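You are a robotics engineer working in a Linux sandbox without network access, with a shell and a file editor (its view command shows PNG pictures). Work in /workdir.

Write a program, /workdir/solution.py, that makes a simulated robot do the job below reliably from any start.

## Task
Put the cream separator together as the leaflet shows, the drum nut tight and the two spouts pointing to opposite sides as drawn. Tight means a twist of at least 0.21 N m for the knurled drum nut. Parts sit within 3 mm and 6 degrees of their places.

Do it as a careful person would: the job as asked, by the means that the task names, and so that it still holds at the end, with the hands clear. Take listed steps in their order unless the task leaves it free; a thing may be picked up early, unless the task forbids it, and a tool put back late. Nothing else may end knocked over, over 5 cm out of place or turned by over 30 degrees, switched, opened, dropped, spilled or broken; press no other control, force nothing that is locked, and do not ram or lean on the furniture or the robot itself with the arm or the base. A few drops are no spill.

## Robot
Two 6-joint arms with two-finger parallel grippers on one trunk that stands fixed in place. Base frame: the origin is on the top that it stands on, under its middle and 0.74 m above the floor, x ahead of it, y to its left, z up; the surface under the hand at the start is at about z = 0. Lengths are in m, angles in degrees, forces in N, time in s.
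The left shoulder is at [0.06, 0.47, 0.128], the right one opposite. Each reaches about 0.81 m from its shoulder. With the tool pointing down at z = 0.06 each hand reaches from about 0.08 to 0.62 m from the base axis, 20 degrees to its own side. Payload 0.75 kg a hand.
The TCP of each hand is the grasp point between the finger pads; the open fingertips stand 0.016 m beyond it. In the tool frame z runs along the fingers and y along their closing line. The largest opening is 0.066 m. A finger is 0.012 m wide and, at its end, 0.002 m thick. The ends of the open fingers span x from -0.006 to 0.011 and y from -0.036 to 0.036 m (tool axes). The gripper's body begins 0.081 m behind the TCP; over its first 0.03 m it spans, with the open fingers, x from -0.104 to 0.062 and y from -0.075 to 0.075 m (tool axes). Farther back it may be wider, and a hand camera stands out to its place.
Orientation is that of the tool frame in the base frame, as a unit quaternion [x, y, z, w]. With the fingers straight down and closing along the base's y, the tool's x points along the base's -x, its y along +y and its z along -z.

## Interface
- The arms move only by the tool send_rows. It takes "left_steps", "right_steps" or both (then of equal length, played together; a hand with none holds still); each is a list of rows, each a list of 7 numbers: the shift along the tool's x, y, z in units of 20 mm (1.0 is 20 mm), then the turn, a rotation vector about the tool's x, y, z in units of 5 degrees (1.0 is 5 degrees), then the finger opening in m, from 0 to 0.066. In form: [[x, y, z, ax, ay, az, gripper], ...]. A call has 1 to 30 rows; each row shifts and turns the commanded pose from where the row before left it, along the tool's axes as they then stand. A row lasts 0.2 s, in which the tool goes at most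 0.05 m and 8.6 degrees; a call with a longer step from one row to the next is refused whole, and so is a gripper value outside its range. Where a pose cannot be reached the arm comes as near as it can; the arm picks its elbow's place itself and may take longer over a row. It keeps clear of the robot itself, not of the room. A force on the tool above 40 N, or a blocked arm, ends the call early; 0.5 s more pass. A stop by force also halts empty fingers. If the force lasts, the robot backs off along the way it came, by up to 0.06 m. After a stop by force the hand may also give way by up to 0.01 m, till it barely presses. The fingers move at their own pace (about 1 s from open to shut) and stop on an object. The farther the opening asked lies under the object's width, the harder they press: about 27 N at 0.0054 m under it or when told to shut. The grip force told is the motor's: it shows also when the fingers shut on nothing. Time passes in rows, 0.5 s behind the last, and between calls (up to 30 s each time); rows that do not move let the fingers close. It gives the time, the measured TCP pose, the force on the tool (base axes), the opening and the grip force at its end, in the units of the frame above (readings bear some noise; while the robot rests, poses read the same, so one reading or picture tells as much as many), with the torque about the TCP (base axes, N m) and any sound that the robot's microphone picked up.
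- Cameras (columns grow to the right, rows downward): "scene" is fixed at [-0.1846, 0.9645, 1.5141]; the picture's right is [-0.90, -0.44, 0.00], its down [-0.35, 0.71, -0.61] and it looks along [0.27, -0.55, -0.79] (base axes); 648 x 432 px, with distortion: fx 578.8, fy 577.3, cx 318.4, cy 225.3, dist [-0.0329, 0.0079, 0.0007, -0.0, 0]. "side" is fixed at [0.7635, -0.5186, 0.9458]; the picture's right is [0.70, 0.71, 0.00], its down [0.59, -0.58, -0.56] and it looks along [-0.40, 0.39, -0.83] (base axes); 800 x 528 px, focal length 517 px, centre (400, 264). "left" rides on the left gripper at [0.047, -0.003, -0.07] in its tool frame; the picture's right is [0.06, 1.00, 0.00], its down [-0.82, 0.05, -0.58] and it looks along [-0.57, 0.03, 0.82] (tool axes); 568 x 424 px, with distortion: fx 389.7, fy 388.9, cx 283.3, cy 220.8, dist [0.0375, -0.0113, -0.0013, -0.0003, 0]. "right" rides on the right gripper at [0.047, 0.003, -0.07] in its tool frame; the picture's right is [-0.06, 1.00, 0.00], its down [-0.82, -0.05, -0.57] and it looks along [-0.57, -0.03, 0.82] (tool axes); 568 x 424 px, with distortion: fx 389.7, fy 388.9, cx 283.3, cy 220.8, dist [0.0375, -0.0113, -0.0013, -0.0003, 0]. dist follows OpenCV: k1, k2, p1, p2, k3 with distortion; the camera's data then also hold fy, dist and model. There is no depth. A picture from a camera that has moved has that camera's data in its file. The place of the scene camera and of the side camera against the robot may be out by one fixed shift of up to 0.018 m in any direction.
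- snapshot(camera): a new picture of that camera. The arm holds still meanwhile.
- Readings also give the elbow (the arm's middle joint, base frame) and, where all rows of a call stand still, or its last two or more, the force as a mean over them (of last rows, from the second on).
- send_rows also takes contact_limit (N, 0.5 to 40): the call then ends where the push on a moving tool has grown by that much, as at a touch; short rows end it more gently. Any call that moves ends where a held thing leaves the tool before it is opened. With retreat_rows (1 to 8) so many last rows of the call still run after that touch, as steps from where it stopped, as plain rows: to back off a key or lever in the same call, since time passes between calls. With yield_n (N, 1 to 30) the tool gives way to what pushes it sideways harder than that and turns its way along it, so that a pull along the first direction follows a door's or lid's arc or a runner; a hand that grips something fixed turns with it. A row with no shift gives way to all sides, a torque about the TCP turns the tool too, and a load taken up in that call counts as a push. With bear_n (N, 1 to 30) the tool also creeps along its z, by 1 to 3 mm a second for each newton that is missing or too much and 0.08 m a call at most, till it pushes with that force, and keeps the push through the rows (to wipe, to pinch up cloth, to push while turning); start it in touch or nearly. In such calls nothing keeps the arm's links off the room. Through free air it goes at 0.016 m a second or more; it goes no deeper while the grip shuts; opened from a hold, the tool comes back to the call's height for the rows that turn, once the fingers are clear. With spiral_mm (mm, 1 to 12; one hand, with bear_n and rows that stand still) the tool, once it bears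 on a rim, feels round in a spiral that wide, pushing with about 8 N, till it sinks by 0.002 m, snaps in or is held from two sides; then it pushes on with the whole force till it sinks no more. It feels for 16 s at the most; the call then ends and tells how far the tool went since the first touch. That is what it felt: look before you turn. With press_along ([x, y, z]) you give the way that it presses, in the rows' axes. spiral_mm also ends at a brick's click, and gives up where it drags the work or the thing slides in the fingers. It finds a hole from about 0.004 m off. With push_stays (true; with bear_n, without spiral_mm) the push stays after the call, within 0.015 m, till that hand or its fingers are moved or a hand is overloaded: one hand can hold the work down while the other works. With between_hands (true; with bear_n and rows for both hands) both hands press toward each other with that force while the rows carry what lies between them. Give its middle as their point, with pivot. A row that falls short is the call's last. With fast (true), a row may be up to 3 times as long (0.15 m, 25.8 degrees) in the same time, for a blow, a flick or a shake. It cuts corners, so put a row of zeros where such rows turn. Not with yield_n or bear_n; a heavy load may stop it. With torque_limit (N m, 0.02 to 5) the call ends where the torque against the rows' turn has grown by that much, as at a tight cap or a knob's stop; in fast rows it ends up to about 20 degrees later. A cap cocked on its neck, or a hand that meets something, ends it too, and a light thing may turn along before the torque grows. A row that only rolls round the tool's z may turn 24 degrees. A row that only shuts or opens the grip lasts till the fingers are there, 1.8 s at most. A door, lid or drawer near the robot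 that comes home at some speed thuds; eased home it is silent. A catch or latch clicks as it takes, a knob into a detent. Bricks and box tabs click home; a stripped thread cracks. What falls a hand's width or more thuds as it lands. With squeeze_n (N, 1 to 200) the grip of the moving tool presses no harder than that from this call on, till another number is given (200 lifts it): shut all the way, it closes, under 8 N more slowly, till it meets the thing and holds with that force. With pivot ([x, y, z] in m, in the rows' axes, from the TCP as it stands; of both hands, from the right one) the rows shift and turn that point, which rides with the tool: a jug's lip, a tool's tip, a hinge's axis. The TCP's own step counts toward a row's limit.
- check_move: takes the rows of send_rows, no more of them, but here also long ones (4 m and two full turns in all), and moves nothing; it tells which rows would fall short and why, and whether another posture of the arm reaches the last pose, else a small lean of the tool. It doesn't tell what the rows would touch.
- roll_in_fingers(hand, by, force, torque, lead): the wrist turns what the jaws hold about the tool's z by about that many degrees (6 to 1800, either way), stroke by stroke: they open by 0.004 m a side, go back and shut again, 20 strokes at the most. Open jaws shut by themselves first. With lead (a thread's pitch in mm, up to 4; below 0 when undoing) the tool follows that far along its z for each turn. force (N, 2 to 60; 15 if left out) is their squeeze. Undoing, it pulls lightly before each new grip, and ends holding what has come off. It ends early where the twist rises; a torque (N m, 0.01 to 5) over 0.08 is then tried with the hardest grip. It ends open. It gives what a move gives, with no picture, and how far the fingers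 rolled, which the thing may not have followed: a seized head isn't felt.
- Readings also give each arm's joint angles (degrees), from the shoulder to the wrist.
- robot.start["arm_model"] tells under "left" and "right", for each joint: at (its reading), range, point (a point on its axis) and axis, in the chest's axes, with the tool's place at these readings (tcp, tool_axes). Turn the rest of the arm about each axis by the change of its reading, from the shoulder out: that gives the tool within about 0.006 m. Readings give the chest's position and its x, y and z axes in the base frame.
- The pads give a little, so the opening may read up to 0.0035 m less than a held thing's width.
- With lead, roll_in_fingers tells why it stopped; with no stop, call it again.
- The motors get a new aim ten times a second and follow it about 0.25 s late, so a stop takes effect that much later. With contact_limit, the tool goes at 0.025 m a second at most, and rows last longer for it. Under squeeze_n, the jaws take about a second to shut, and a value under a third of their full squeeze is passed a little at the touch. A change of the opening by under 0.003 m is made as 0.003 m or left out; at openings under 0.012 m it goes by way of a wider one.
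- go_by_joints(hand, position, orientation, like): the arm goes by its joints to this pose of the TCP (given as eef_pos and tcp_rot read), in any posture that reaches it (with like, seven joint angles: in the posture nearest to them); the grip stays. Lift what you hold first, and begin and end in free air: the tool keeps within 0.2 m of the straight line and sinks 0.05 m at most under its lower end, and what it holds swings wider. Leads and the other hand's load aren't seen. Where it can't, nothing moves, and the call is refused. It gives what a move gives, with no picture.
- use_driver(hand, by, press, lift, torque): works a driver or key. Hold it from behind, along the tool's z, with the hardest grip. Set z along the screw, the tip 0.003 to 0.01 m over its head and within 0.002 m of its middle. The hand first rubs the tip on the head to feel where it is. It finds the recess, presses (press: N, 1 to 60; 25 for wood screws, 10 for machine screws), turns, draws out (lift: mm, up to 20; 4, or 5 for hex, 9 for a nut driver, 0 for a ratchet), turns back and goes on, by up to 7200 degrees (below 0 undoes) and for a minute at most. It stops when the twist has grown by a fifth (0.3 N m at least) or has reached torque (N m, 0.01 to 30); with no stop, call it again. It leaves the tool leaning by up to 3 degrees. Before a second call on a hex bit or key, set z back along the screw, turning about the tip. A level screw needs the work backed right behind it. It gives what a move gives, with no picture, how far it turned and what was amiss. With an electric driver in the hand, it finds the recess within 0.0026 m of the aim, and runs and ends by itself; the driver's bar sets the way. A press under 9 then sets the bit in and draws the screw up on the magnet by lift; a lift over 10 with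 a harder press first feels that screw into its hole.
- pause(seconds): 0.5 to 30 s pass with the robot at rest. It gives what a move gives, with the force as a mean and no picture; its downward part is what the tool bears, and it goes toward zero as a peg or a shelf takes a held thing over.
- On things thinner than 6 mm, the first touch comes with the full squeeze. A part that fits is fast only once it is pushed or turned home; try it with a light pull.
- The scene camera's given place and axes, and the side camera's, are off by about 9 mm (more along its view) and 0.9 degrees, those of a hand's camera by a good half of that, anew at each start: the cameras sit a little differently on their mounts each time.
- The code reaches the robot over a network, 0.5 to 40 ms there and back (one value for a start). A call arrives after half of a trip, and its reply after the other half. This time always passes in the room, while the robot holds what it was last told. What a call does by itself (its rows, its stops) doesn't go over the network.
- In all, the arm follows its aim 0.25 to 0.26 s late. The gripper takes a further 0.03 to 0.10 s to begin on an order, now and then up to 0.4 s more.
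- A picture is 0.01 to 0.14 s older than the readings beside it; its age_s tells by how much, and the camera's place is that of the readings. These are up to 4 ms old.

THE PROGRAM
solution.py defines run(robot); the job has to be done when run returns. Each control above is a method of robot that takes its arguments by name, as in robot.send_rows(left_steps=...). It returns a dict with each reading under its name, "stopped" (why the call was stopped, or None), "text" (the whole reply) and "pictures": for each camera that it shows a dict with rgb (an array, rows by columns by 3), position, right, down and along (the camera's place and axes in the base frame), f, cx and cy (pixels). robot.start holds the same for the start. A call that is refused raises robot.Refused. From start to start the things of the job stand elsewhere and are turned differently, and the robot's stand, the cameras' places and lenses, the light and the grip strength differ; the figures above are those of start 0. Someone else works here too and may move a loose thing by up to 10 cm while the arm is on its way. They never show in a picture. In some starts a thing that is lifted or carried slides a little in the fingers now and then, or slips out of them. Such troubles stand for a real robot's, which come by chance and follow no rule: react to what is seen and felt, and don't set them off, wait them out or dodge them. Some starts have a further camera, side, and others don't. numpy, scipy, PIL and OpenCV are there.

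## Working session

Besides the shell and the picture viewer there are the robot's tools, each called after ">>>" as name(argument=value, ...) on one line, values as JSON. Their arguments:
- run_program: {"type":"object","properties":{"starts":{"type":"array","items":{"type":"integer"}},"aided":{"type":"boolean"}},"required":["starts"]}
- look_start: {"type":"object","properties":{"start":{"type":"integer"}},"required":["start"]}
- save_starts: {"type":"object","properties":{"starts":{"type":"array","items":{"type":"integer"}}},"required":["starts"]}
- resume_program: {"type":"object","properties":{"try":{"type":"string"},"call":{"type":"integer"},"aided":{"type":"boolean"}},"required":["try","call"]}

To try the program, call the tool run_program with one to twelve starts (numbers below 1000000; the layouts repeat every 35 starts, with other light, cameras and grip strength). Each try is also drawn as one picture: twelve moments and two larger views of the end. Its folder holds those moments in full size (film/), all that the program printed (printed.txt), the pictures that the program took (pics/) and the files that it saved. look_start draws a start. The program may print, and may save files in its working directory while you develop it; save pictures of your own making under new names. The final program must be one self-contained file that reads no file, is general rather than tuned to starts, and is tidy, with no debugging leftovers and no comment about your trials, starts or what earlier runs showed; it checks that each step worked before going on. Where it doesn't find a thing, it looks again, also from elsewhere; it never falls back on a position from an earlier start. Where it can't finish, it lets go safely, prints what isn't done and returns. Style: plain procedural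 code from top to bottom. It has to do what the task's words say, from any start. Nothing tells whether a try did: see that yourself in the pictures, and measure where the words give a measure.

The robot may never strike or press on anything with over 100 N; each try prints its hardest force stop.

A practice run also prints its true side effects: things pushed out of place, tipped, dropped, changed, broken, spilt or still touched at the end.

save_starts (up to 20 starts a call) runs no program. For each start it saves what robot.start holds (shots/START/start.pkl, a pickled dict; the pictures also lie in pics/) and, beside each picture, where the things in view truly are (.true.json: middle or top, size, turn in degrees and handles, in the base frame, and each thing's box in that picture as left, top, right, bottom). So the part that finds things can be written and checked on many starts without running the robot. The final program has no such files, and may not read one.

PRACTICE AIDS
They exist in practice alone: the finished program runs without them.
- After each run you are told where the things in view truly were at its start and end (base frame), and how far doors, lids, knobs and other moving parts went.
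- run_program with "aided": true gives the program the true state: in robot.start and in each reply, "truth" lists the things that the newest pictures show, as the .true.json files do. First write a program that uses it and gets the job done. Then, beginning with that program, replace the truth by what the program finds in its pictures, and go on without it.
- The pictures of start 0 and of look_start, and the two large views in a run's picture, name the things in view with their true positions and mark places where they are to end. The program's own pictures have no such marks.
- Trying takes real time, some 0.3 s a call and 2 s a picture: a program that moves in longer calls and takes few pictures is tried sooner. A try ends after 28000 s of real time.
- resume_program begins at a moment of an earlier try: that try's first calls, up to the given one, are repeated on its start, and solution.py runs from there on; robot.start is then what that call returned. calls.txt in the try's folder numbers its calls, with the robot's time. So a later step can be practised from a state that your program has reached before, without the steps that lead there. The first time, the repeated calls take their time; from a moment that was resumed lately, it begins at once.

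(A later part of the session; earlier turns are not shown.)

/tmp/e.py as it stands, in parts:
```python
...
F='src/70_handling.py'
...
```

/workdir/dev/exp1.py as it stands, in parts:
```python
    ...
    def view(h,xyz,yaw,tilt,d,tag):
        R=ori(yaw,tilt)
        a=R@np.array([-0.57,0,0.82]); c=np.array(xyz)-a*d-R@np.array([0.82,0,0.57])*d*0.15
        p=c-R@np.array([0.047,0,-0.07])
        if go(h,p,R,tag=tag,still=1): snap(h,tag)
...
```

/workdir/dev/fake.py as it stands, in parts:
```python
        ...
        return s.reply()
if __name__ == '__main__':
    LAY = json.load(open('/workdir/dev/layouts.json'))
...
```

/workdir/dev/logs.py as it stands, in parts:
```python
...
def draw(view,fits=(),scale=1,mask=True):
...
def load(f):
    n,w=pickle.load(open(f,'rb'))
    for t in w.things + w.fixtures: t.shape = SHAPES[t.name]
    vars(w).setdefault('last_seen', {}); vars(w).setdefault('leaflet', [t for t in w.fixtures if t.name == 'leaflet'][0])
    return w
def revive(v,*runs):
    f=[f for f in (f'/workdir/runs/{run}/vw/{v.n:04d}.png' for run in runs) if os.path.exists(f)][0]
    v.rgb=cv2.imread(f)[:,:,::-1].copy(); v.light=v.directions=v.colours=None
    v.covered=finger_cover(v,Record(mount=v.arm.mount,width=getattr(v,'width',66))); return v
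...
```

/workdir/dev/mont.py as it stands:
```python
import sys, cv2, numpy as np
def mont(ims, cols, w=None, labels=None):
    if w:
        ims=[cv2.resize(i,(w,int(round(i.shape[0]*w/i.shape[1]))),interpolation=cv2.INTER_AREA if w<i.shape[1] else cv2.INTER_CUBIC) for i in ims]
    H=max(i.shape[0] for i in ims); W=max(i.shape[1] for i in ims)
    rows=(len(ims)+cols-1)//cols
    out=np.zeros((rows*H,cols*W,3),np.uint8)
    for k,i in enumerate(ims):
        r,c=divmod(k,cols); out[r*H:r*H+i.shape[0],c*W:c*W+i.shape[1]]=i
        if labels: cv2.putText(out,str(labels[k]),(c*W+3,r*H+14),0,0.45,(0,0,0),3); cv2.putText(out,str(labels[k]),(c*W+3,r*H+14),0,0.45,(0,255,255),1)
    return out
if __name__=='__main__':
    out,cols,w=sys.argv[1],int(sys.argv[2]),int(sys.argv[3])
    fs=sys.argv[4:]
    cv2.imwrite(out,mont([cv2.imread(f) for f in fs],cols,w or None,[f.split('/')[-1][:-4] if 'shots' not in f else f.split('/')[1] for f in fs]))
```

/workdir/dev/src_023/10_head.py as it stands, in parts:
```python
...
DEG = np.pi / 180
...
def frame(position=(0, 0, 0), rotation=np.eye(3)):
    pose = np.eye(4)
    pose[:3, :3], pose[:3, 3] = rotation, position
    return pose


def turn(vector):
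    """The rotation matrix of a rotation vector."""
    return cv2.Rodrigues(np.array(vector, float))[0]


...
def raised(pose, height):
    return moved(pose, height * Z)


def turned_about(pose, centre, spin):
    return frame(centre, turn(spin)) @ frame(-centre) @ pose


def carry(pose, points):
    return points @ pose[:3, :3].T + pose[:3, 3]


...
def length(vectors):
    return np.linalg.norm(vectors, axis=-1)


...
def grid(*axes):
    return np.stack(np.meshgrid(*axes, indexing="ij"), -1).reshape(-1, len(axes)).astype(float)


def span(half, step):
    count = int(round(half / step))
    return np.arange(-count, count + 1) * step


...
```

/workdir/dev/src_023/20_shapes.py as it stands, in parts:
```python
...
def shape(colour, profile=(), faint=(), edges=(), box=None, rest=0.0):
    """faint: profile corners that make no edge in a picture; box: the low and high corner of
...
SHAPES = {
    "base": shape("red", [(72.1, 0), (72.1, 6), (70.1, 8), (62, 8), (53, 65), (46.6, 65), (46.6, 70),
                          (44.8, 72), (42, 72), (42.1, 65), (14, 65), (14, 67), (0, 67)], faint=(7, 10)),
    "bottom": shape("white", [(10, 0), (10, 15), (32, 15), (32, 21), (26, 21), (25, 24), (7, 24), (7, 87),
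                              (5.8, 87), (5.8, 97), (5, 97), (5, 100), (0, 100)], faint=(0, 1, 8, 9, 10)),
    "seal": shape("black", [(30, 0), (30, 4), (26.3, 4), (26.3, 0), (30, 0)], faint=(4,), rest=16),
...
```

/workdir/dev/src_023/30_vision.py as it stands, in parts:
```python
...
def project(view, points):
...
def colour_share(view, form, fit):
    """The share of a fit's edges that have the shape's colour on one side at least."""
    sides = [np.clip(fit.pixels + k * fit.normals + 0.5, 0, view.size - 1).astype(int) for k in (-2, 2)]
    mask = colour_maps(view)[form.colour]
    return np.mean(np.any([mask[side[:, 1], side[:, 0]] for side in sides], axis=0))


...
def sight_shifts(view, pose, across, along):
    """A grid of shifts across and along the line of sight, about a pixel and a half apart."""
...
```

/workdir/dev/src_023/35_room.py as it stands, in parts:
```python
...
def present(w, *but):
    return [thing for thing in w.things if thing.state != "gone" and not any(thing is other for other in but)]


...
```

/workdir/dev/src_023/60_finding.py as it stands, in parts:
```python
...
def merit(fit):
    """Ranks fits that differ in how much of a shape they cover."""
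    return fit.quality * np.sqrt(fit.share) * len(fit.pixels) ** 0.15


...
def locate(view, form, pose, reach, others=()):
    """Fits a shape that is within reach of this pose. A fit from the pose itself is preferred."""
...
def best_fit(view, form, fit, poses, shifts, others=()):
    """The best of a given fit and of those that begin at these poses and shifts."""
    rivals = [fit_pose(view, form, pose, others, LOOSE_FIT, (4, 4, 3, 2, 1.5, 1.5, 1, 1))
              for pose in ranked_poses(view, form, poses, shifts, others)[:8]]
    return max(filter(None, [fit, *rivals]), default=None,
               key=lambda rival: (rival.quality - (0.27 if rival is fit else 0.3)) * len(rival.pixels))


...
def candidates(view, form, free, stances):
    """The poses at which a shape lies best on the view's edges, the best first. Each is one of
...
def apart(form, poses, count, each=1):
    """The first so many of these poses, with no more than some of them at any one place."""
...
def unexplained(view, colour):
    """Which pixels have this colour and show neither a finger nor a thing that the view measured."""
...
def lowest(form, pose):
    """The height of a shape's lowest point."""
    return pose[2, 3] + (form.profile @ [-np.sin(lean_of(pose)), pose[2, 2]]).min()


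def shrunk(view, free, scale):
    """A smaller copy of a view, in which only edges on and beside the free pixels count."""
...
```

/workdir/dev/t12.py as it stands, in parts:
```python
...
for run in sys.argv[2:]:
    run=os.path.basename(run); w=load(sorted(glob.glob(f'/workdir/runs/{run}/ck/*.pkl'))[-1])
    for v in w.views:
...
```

View /workdir/dev/v/a.png

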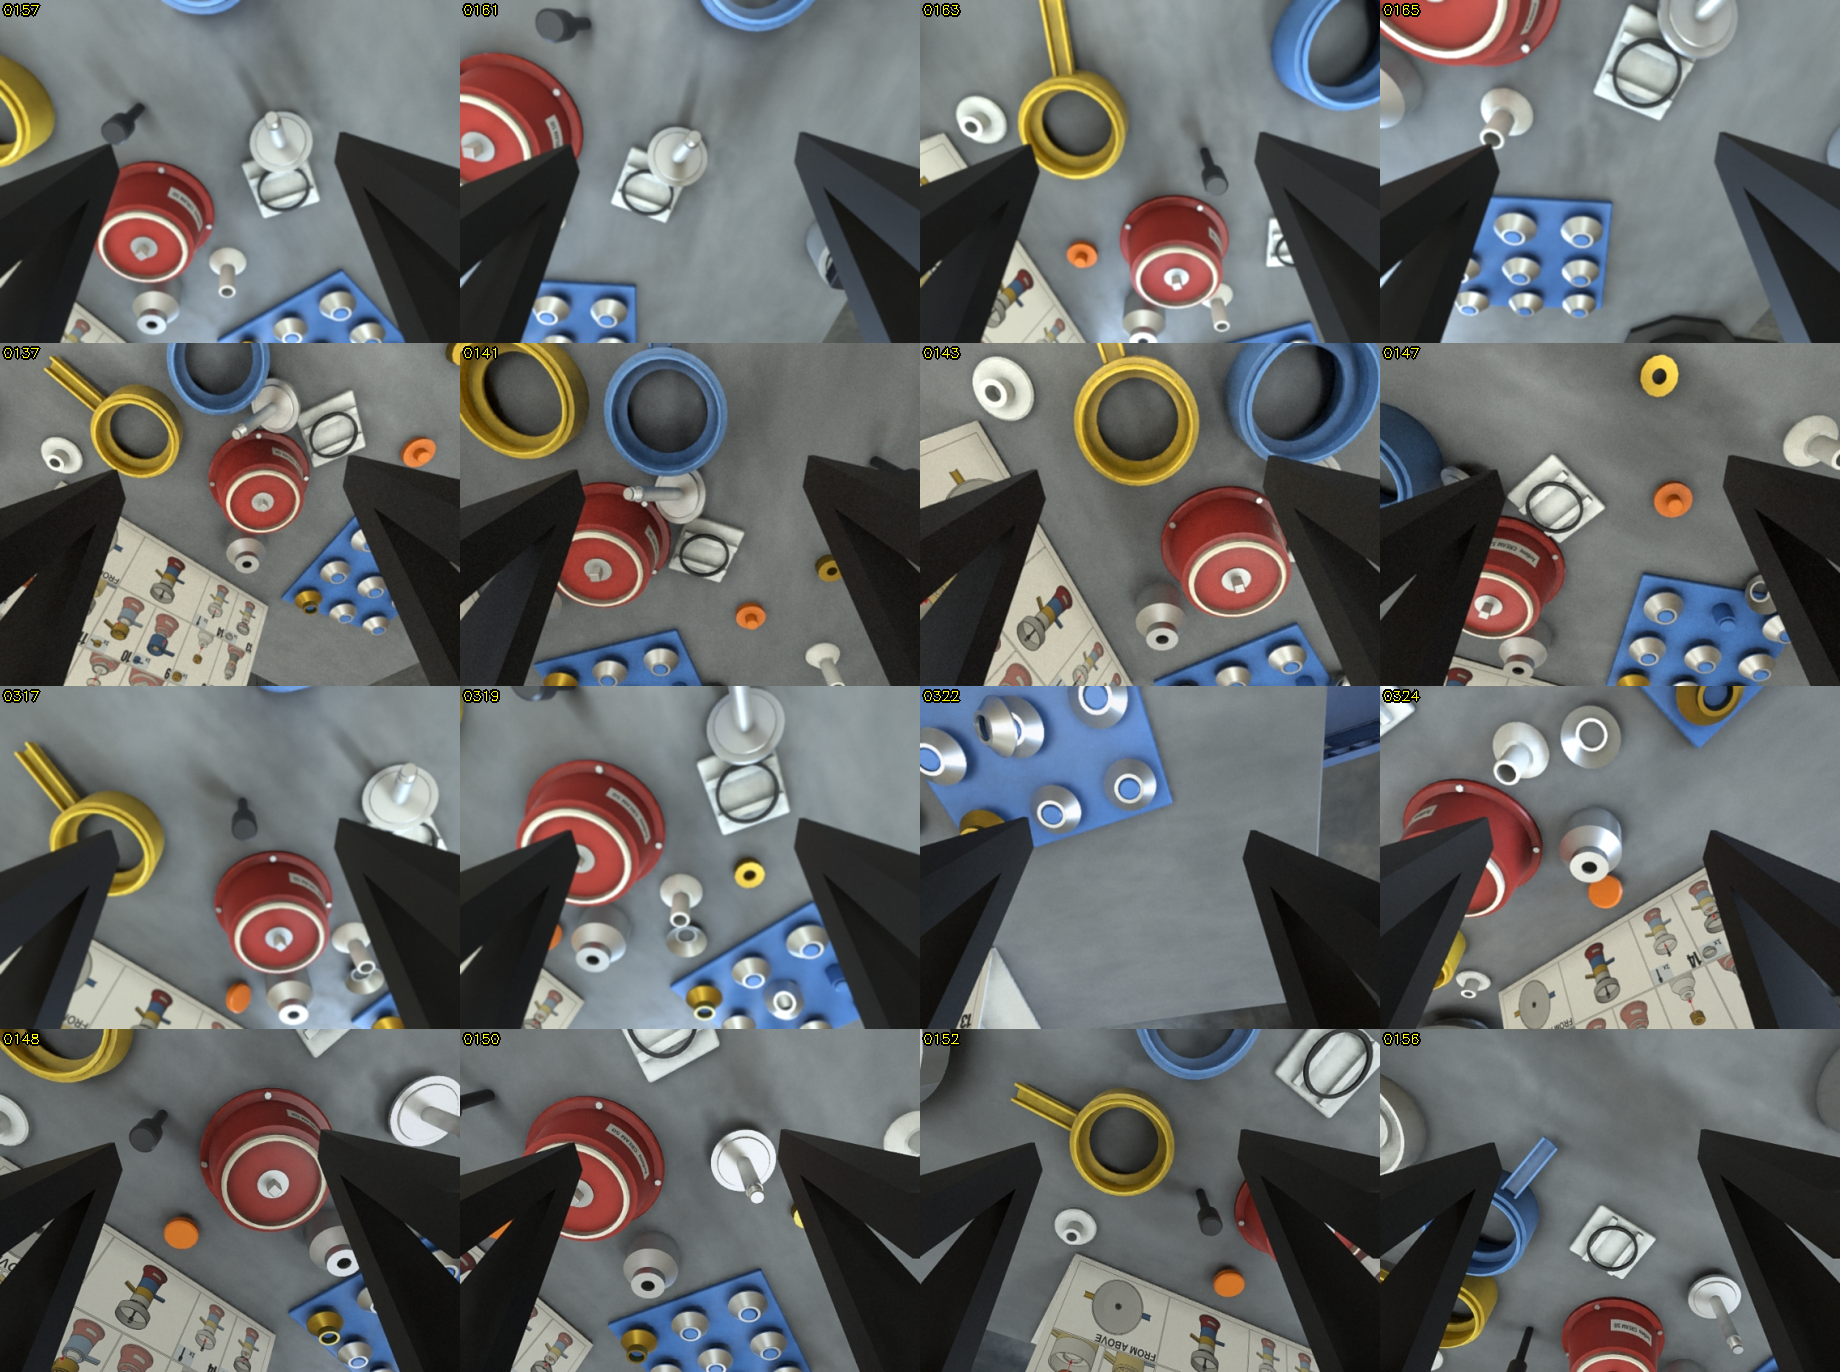

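```bash
cd /workdir; cat dev/t9.py; cat > dev/t13.py <<'EOF'
"""usage: t13.py run view name x y : why fallen_fits does or does not find a part near x, y"""
import sys; sys.path.insert(0,'/workdir/dev')
from logs import *
def world(run,n):
    f=[f for f in sorted(glob.glob(f'/workdir/runs/{run}/ck/*.pkl')) if int(os.path.basename(f)[:4])>=n][0]
    w=load(f); v=[v for v in w.views if getattr(v,'n',0)==n][0]; revive(v,run)
    f0=[f for f in sorted(glob.glob(f'/workdir/runs/{run}/ck/*.pkl')) if int(os.path.basename(f)[:4])<n][-1]
    w.things=load(f0).things; return w,v
if __name__=='__main__':
  ims=[]
  for spec in sys.argv[1:]:
    run,n,name,x,y=spec.split(','); w,view=world('023_start'+run,int(n)); at=np.array([float(x),float(y)])
    form,stances=SHAPES[name],[]; size,free=np.hypot(form.radius,form.height/2),unexplained(view,form.colour)
    for lean in np.arange(0,181,10)*DEG:
        for way in np.linspace(0,2*np.pi,int(36*np.sin(lean))+1,endpoint=False):
            pose=frame(rotation=turn(lean*np.array([np.cos(way),np.sin(way),0]))); stances.append(raised(pose,3-lowest(form,pose)))
    small=shrunk(view,free,min(0.07*view.pose[2,3]/size,1)); C=candidates(small,form,small.covered==0,stances)
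    print(spec,len(C),'scale',small.size); F=[]
    for i,pose in enumerate(apart(form,C,24,8)):
        middle=carry(pose,Z*form.height/2)
        if length(middle[:2]-at)>50: continue
        leans=[turned_about(pose,middle,pose[:3,:3]@lean) for lean in grid(*[span(6,3)*DEG]*2,[0])]
        fit=best_fit(view,form,None,leans,sight_shifts(view,pose,0.12*size+2,20),present(w)); fit=fit and locate(view,form,fit.pose,4,present(w))
        if fit: print(' ',i,middle.round(),pose[:3,2],'->',fit.pose[:3,3].round(),fit.pose[:3,2],f'q{fit.quality:.2f} sh{fit.share:.2f} col{colour_share(view,form,fit):.2f} low{lowest(form,fit.pose):.0f} n{len(fit.pixels)}'); F.append(fit)
    im=draw(view,[(f.pixels,'') for f in sorted(F,key=lambda f:-merit(f))[:1]],2); im[cv2.resize(free.astype(np.uint8),None,fx=2,fy=2)==0]//=2
    c=(project(view,np.r_[at,20][None])[0]*2).astype(int); c=np.clip(c,200,np.array(im.shape[1::-1])-200); ims.append(im[c[1]-200:c[1]+200,c[0]-200:c[0]+200])
  cv2.imwrite('/workdir/dev/v/a.png',np.hstack(ims))
EOF
python dev/t13.py 71,157,bottom,230,-96 44,141,bottom,301,-152 71,324,float,540,-10 48,148,float,541,-83
```

```text
import sys; sys.path.insert(0,'/workdir/dev')
from logs import *
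run,ck=sys.argv[1],sys.argv[2]; w=load(glob.glob(f'/workdir/runs/{run}/ck/*{ck}.pkl')[-1]); ims=[]
for spec in sys.argv[3:]:
    n,name=spec.split(':'); v=revive([v for v in w.views if v.n==int(n)][0],run); t=time.time()
    if os.environ.get('HIDE'):
        for th in present(w):
            if th.name==name and th.state=='standing': th.state='gone'
    v.sightings=[s for s in v.sightings if s.thing.name!=name or s.thing.state!='gone' or name=='disc']
    fits=fallen_fits(w,v,name); print(spec,round(time.time()-t,1),len(fits))
    for f in [f for i,f in enumerate(fits) if all(length(f.pose[:3,3]-g.pose[:3,3])>3 for g in fits[:i])][:4]: print('   ',f.pose[:3,3].round(),f.pose[:3,2],'q %.2f s %.2f m %.2f low %.0f'%(f.quality,f.share,merit(f),lowest(SHAPES[name],f.pose)))
    ims.append(draw(v,[(f.pixels,'%.2f'%f.quality,(0,255,0) if i==0 else (0,0,255)) for i,f in list(enumerate(fits[:4]))[::-1]]))
while len(ims)%3: ims.append(ims[0]*0)
cv2.imwrite('/workdir/dev/v/a.png',np.vstack([np.hstack(ims[i:i+3]) for i in range(0,len(ims),3)]))
71,157,bottom,230,-96 222 scale [223 166]
  7 [207. -85.  45.] [-0.56  0.32 -0.77] -> [233. -81.  37.] [-0.05  0.34 -0.94] q0.68 sh1.00 col1.00 low-58 n112
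  11 [208. -91.  49.] [-0.49  0.09 -0.87] -> [233. -79.  38.] [-0.01  0.2  -0.98] q0.72 sh1.00 col1.00 low-61 n110
  20 [ 242. -108.   52.] [ 0.28 -0.19 -0.94] -> [230. -87.  72.] [ 0.17 -0.08 -0.98] q0.46 sh1.00 col1.00 low-27 n127
44,141,bottom,301,-152 80 scale [223 167]
71,324,float,540,-10 267 scale [503 375]
  0 [545.  -1.  17.] [ 0.17 -0.47 -0.87] -> [548.  -3.  17.] [ 0.52 -0.49 -0.7 ] q0.55 sh0.89 col1.00 low-5 n110
  1 [549.  -2.  17.] [ 0.69 -0.33 -0.64] -> [547.  -2.  18.] [ 0.55 -0.48 -0.69] q0.54 sh0.89 col1.00 low-3 n112
  2 [543.   1.  17.] [ 0.16 -0.3  -0.94] -> [548.  -2.  17.] [ 0.52 -0.48 -0.71] q0.56 sh0.89 col1.00 low-5 n110
  3 [545.  -1.  17.] [ 0.32 -0.38 -0.87] -> [548.  -2.  17.] [ 0.53 -0.48 -0.7 ] q0.57 sh0.89 col1.00 low-4 n112
  4 [547.   0.  17.] [ 0.43 -0.25 -0.87] -> [548.  -2.  17.] [ 0.53 -0.48 -0.7 ] q0.57 sh0.89 col1.00 low-4 n112
  5 [549.  -2.  19.] [ 0.72 -0.48 -0.5 ] -> [547.  -2.  18.] [ 0.55 -0.48 -0.68] q0.54 sh0.89 col1.00 low-3 n112
  6 [547.   0.  19.] [ 0.8  -0.33 -0.5 ] -> [547.  -1.  19.] [ 0.55 -0.48 -0.68] q0.54 sh0.89 col1.00 low-3 n112
  7 [547.   0.  17.] [ 0.56 -0.32 -0.77] -> [547.  -2.  18.] [ 0.55 -0.47 -0.69] q0.56 sh0.89 col1.00 low-3 n112
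  8 [535.  11.  26.] [-0.61  0.61  0.5 ] -> [554.  -7.  10.] [-0.55  0.46  0.7 ] q0.48 sh0.92 col1.00 low-4 n87
  9 [533.   8.  26.] [-0.8   0.33  0.5 ] -> [554.  -7.  10.] [-0.55  0.45  0.7 ] q0.49 sh0.93 col1.00 low-5 n88
48,148,float,541,-83 350 scale [555 414]
  0 [539. -87.  19.] [ 0.8   0.33 -0.5 ] -> [534. -89.  19.] [ 0.76  0.36 -0.54] q0.53 sh1.00 col0.94 low-3 n114
  1 [537. -89.  17.] [ 0.62  0.17 -0.77] -> [542. -86.   8.] [ 0.55  0.23 -0.8 ] q0.46 sh1.00 col1.00 low-16 n122
  2 [537. -86.  19.] [ 0.72  0.48 -0.5 ] -> [534. -89.  19.] [ 0.76  0.37 -0.54] q0.54 sh1.00 col0.94 low-3 n114
  3 [539. -87.  17.] [ 0.69  0.33 -0.64] -> [534. -89.  19.] [ 0.76  0.36 -0.54] q0.54 sh1.00 col0.94 low-3 n114
  4 [534. -89.  16.] [ 0.08  0.16 -0.98] -> [533. -90.  30.] [ 0.17  0.09 -0.98] q0.49 sh1.00 col0.89 low5 n117
  5 [537. -86.  17.] [ 0.6   0.48 -0.64] -> [535. -89.  18.] [ 0.75  0.37 -0.54] q0.51 sh1.00 col0.95 low-4 n110
  6 [535. -90.  16.] [ 0.17  0.04 -0.98] -> [533. -90.  30.] [ 0.17  0.09 -0.98] q0.49 sh1.00 col0.88 low5 n117
  7 [535. -90.  17.] [ 0.34 -0.04 -0.94] -> [534. -89.  28.] [ 0.18  0.09 -0.98] q0.49 sh1.00 col0.89 low3 n117
```

View /workdir/dev/v/a.png

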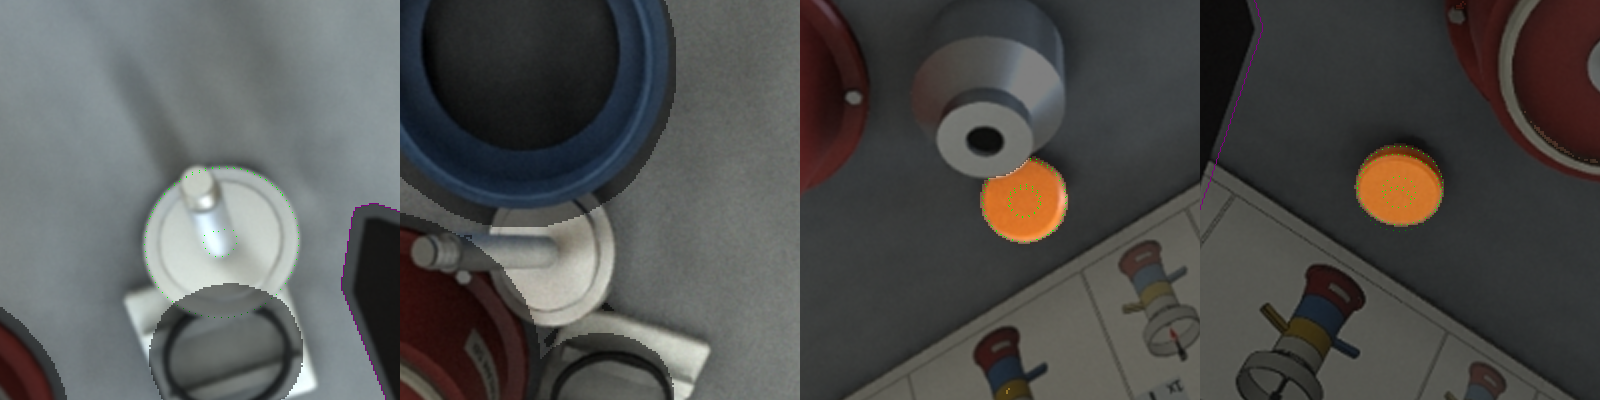

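```bash
cd /workdir; ls; wc -l src/*.py; cat src/10_head.py src/20_shapes.py
```

```text
__pycache__
dev
pics
runs
shots
solution.py
src
start0
   182 src/10_head.py
    81 src/20_shapes.py
   245 src/30_vision.py
    93 src/35_room.py
   229 src/40_motion.py
   139 src/50_model.py
   263 src/60_finding.py
   236 src/65_looking.py
   689 src/70_handling.py
    59 src/90_main.py
  2216 total
"""Puts the cream separator together.

All parts are found and measured by fitting their outlines in the pictures of the hand cameras.
The same fits calibrate the arms. Lengths are in mm and angles in radians unless a name or a
comment says otherwise; a pose is a 4 x 4 matrix.
"""
from types import SimpleNamespace as Record

import cv2
import numpy as np
from scipy.sparse.csgraph import dijkstra
from scipy.spatial import cKDTree
from scipy.spatial.transform import Rotation

DEG = np.pi / 180
X, Y, Z = np.eye(3)
HANDS = ("left", "right")


class Mishap(Exception):
    """Something did not go as meant; the step in hand is begun again."""


# ---------------------------------------------------------------------------------------------
# Poses and kinematics

SHOULDER = {"left": np.array([60.0, 470.0, 128.0]), "right": np.array([60.0, -470.0, 128.0])}
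JOINT_SIGNS = {"left": np.array([-1, 1, 1, -1, 1, -1]), "right": np.ones(6)}
UPPER_ARM = np.array([60.0, 0.0, 300.0])
FOREARM = 300.0
WRIST_TO_TOOL = 199.7
JOINT_RANGE = np.array([[-170, -100, 16, -165, 12, -170], [170, 67, 172, 165, 123, 170]]) * DEG


def frame(position=(0, 0, 0), rotation=np.eye(3)):
    pose = np.eye(4)
    pose[:3, :3], pose[:3, 3] = rotation, position
    return pose


def turn(vector):
    """The rotation matrix of a rotation vector."""
    return cv2.Rodrigues(np.array(vector, float))[0]


def turn_between(start, end):
    """The rotation vector, in outer axes, that takes one pose's axes to another's."""
    return Rotation.from_matrix(end[:3, :3] @ start[:3, :3].T).as_rotvec()


def moved(pose, shift=(0, 0, 0), spin=(0, 0, 0)):
    """The pose shifted, and turned about its own origin, both in outer axes."""
    return frame(pose[:3, 3] + shift, turn(spin) @ pose[:3, :3])


def raised(pose, height):
    return moved(pose, height * Z)


def turned_about(pose, centre, spin):
    return frame(centre, turn(spin)) @ frame(-centre) @ pose


def carry(pose, points):
    return points @ pose[:3, :3].T + pose[:3, 3]


def local(pose, points):
    return (points - pose[:3, 3]) @ pose[:3, :3]


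def invert(pose):
    return np.linalg.inv(pose)


def length(vectors):
    return np.linalg.norm(vectors, axis=-1)


def unit(vectors):
    return vectors / np.maximum(length(vectors), 1e-12)[..., None]


def wrap(angle):
    return (angle + np.pi) % (2 * np.pi) - np.pi


def yaw_of(pose):
    return np.arctan2(pose[1, 0] - pose[0, 1], pose[0, 0] + pose[1, 1])


def lean_of(pose):
    return np.arccos(np.clip(pose[2, 2], -1, 1))


def aligned(pose, other):
    """The pose moved onto the origin and z axis of another, without a turn about that axis."""
    axis = np.cross(pose[:3, 2], other[:3, 2])
    angle = np.arctan2(length(axis), pose[:3, 2] @ other[:3, 2])
    return frame(other[:3, 3], turn(unit(axis) * angle) @ pose[:3, :3])


def pointing(yaw, tilt):
    """Tool axes with a level closing line and the fingers tilted from straight down toward yaw."""
    return turn(yaw * Z) @ turn((np.pi - tilt) * Y)


def grid(*axes):
    return np.stack(np.meshgrid(*axes, indexing="ij"), -1).reshape(-1, len(axes)).astype(float)


def span(half, step):
    count = int(round(half / step))
    return np.arange(-count, count + 1) * step


def chain(hand, q):
    """The tool's pose at these joint angles, each joint's axis, and a point on each axis."""
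    waist = turn(q[0] * Z)
    upper = waist @ turn(q[1] * Y)
    fore = upper @ turn(q[2] * Y)
    rolled = fore @ turn(q[3] * Z)
    tool = rolled @ turn(q[4] * Y) @ turn(q[5] * Z)
    shoulder = SHOULDER[hand]
    elbow = shoulder + upper @ UPPER_ARM
    wrist = elbow + FOREARM * fore[:, 2]
    axes = np.array([Z, waist[:, 1], waist[:, 1], fore[:, 2], rolled[:, 1], tool[:, 2]])
    points = np.array([shoulder, shoulder, elbow, wrist, wrist, wrist])
    return frame(wrist + WRIST_TO_TOOL * tool[:, 2], tool), axes, points


def unchain(hand, pose):
    """The joint angles for a tool pose, elbow up; None where the arm is too short."""
    wrist = pose[:3, 3] - WRIST_TO_TOOL * pose[:3, 2] - SHOULDER[hand]
    upper, crook = length(UPPER_ARM), np.arctan2(UPPER_ARM[0], UPPER_ARM[2])
    cosine = (wrist @ wrist - upper ** 2 - FOREARM ** 2) / (2 * upper * FOREARM)
    if abs(cosine) > 1:
        return None
    bend = np.arccos(cosine)
    waist = np.arctan2(wrist[1], wrist[0])
    rise = (np.arctan2(length(wrist[:2]), wrist[2])
            - np.arctan2(FOREARM * np.sin(bend), upper + FOREARM * cosine))
    rest = (turn(waist * Z) @ turn((rise + bend) * Y)).T @ pose[:3, :3]
    return np.array([waist, rise - crook, bend + crook, np.arctan2(rest[1, 2], rest[0, 2]),
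                     np.arccos(np.clip(rest[2, 2], -1, 1)), np.arctan2(rest[2, 1], -rest[2, 0])])


def true_joints(arm):
    return arm.read + arm.offsets


def tool_pose(arm, q=None):
    """Where the tool truly is, by the arm's calibration."""
    return arm.stand @ chain(arm.hand, true_joints(arm) if q is None else q)[0]


def joints_for(arm, pose):
    """The true joint angles that put the tool at this pose; None if they are out of range."""
    q = unchain(arm.hand, invert(arm.stand) @ pose)
    return q if q is not None and joint_room(arm, q) > 0 else None


def joint_room(arm, q):
    """How far the nearest joint is from the end of its range."""
    read = q - arm.offsets
    return min((read - JOINT_RANGE[0]).min(), (JOINT_RANGE[1] - read).min(), q[2] - 24 * DEG, read[2] - 22 * DEG)


def read_pose(reading, hand):
    return frame(1000 * np.array(reading[hand + "_eef_pos"]),
                 Rotation.from_quat(reading[hand + "_tcp_rot"]).as_matrix())


def read_joints(reading, hand):
    """The joint readings, made finer with the help of the pose reading."""
    q = np.array(reading[hand + "_joint angles"])[[0, 1, 3, 4, 5, 6]] * DEG * JOINT_SIGNS[hand]
    pose, axes, points = chain(hand, q)
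    told = read_pose(reading, hand)
    rows = np.vstack([np.cross(axes, pose[:3, 3] - points).T, axes.T * 900, np.eye(6) * 1200])
    gaps = np.r_[told[:3, 3] - pose[:3, 3], turn_between(pose, told) * 900, np.zeros(6)]
    return q + np.linalg.lstsq(rows * np.r_[[10] * 3, [1] * 9][:, None],
                               gaps * np.r_[[10] * 3, [1] * 9], rcond=None)[0]


# ---------------------------------------------------------------------------------------------
# Shapes: a profile (radius, height) that is turned about the z axis, or straight edges

def shape(colour, profile=(), faint=(), edges=(), box=None, rest=0.0):
    """faint: profile corners that make no edge in a picture; box: the low and high corner of
    what stands out from the profile; rest: the height at which it is laid out."""
    profile = np.array(profile, float).reshape(-1, 2)
    radius, height = profile.max(0, initial=0)
    return Record(colour=colour, profile=profile, faint=faint, rest=rest, radius=radius, height=height,
                  edges=np.array(edges, float).reshape(-1, 2, 3), distances=None,
                  box=None if box is None else np.array(box, float))


def polyline(*corners):
    return list(zip(corners, corners[1:]))


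def mirrored(edges):
    return edges + [[(x, -y, z) for x, y, z in edge] for edge in edges]


def arc(radius, height, start, end, centre=(0, 0)):
    return polyline(*[(centre[0] + radius * np.cos(angle), centre[1] + radius * np.sin(angle), height)
                      for angle in np.linspace(start, end, 7) * DEG])


def finger_corners(opening):
    """The outline of the finger on the tool's +y side, as its hand's camera sees it."""
    corners = np.array([[15.0, 15.1, -15], [8.8, 1.55, 16.1], [8.8, 0.05, 16.1], [-1.0, -0.1, 15.9],
                        [-17.85, 4.6, -30]])
    return corners + Y * opening / 2


SHAPES = {
    "base": shape("red", [(72.1, 0), (72.1, 6), (70.1, 8), (62, 8), (53, 65), (46.6, 65), (46.6, 70),
                          (44.8, 72), (42, 72), (42.1, 65), (14, 65), (14, 67), (0, 67)], faint=(7, 10)),
    "bottom": shape("white", [(10, 0), (10, 15), (32, 15), (32, 21), (26, 21), (25, 24), (7, 24), (7, 87),
                              (5.8, 87), (5.8, 97), (5, 97), (5, 100), (0, 100)], faint=(0, 1, 8, 9, 10)),
    "seal": shape("black", [(30, 0), (30, 4), (26.3, 4), (26.3, 0), (30, 0)], faint=(4,), rest=16),
    "distributor": shape("white", [(25, 0), (25, 1.8), (13.4, 15.4), (10, 15.3), (10, 53), (9.4, 54),
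                                   (7.3, 54), (7.3, 0)], faint=(5,)),
    "disc": shape("white", [(25.5, 0), (25.5, 1.7), (13.85, 15), (10.5, 15), (10.5, 13), (24, 0.1)],
                  faint=(4, 5), rest=20.7),
    "top disc": shape("yellow", [(25.5, 0), (25.5, 1.7), (13.8, 14.5), (13.8, 23.1), (10.45, 23.1),
                                 (10.45, 14), (24, 0.1)], faint=(5, 6), rest=20.7),
    "hood": shape("white", [(31.05, 0), (31.05, 37), (18, 52), (18, 62), (7.4, 62), (7.4, 58)], faint=(5,)),
    "nut": shape("yellow", [(16, 0), (16, 14), (6.25, 14), (6.25, 0)]),
    "skim spout": shape("blue", [(51, 0), (51, 60), (46.9, 60), (46.5, 65.5), (44.9, 67), (43.3, 66.9),
                                 (43.5, 55.5), (47, 55), (47.2, 38.4), (36, 38.4), (36, 35.5)],
                        box=[(50, -9, 26), (117, 9, 49)]),
    "cream spout": shape("yellow", [(51, 0), (51, 46), (46.9, 46), (46.5, 51.5), (44.9, 53), (43.3, 52.9),
                                    (43.5, 41.5), (47, 41), (47.2, 24.4), (36, 24.4), (36, 21.5)],
                         box=[(50, -9, 10), (117, 9, 35)]),
    "chamber": shape("white", [(51, 0), (51, 38), (48.5, 38), (47, 36.5), (47, 12), (24.5, 12), (24.5, 19),
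                               (22.5, 19), (21.5, 18), (21.5, 12), (0, 12)]),
    "float": shape("orange", [(20, 0), (20, 9.8), (8, 9.8), (8, 22.8), (7, 24), (0, 24)]),
    "bowl": shape("white", [(46.5, 0), (46.5, 8), (85.9, 35.3), (85.9, 72.1), (82.3, 72.1), (82.3, 35.4),
                            (48, 10.1), (11, 10.1), (11, 28), (7.4, 28), (6, 26.5), (6, 10)], faint=(0, 1, 11)),
    "tap": shape("black", [(5.5, 0), (5.5, 59.6), (11, 59.6), (11, 82), (9, 84), (0, 84)], faint=(1,)),
    "holder": shape("white", [(26, 0), (26.1, 5.3), (10.9, 7), (11.1, 27.6), (6.1, 27.6), (6, 5)], faint=(5,)),
    "peg": shape("blue", [(14, 0), (14, 22), (10, 36), (0, 36)]),
    "seal stand": shape("white", [(50, 0), (50, 6), (40, 16), (0, 16)]),
    "arm foot": shape("black", [(110, 0), (110, 20), (60, 20), (60, 150), (0, 150)]),
    "pole": shape("black", [(52, 0), (52, 90), (25, 90), (25, 600), (0, 600)]),
    "leaflet": shape("white", box=[(0, -212, 0), (170, 212, 305)]),
}

# Edges that tell how a thing is turned about its axis
LEAFLET_LEAN = turn(27 * DEG * Y)
MARKS = {
    "base": mirrored(arc(3.8, 11, 0, 360, (47.1, 47.1)) + arc(3.8, 11, 0, 360, (-47.1, 47.1))),
    "bottom": (polyline(*[(10.8 * x, 10.8 * y, 0) for x, y in ((1, 1), (-1, 1), (-1, -1), (1, -1), (1, 1))])
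               + mirrored([[(x, 10.8, z), (x, 10.8, z + 5)] for x in (-10.8, 10.8) for z in (0, 2, 4, 6, 8, 10)])),
    "skim spout": mirrored([[(53, y, 48), (115, y, 38)] for y in (6.3, 8.9)]),
    "cream spout": mirrored([[(53, y, 34), (115, y, 22)] for y in (6.3, 8.9)]),
    "seal": mirrored([[(-33, y, 0), (33, y, 0)] for y in (14.5, 21.7)]
                     + polyline((-36, 0, -10), (-36, 40, -10), (36, 40, -10), (36, 0, -10))),
    "leaflet": mirrored(polyline((0, 0, 2), (0, 210, 2), LEAFLET_LEAN @ (0, 210, 290))),
}
```

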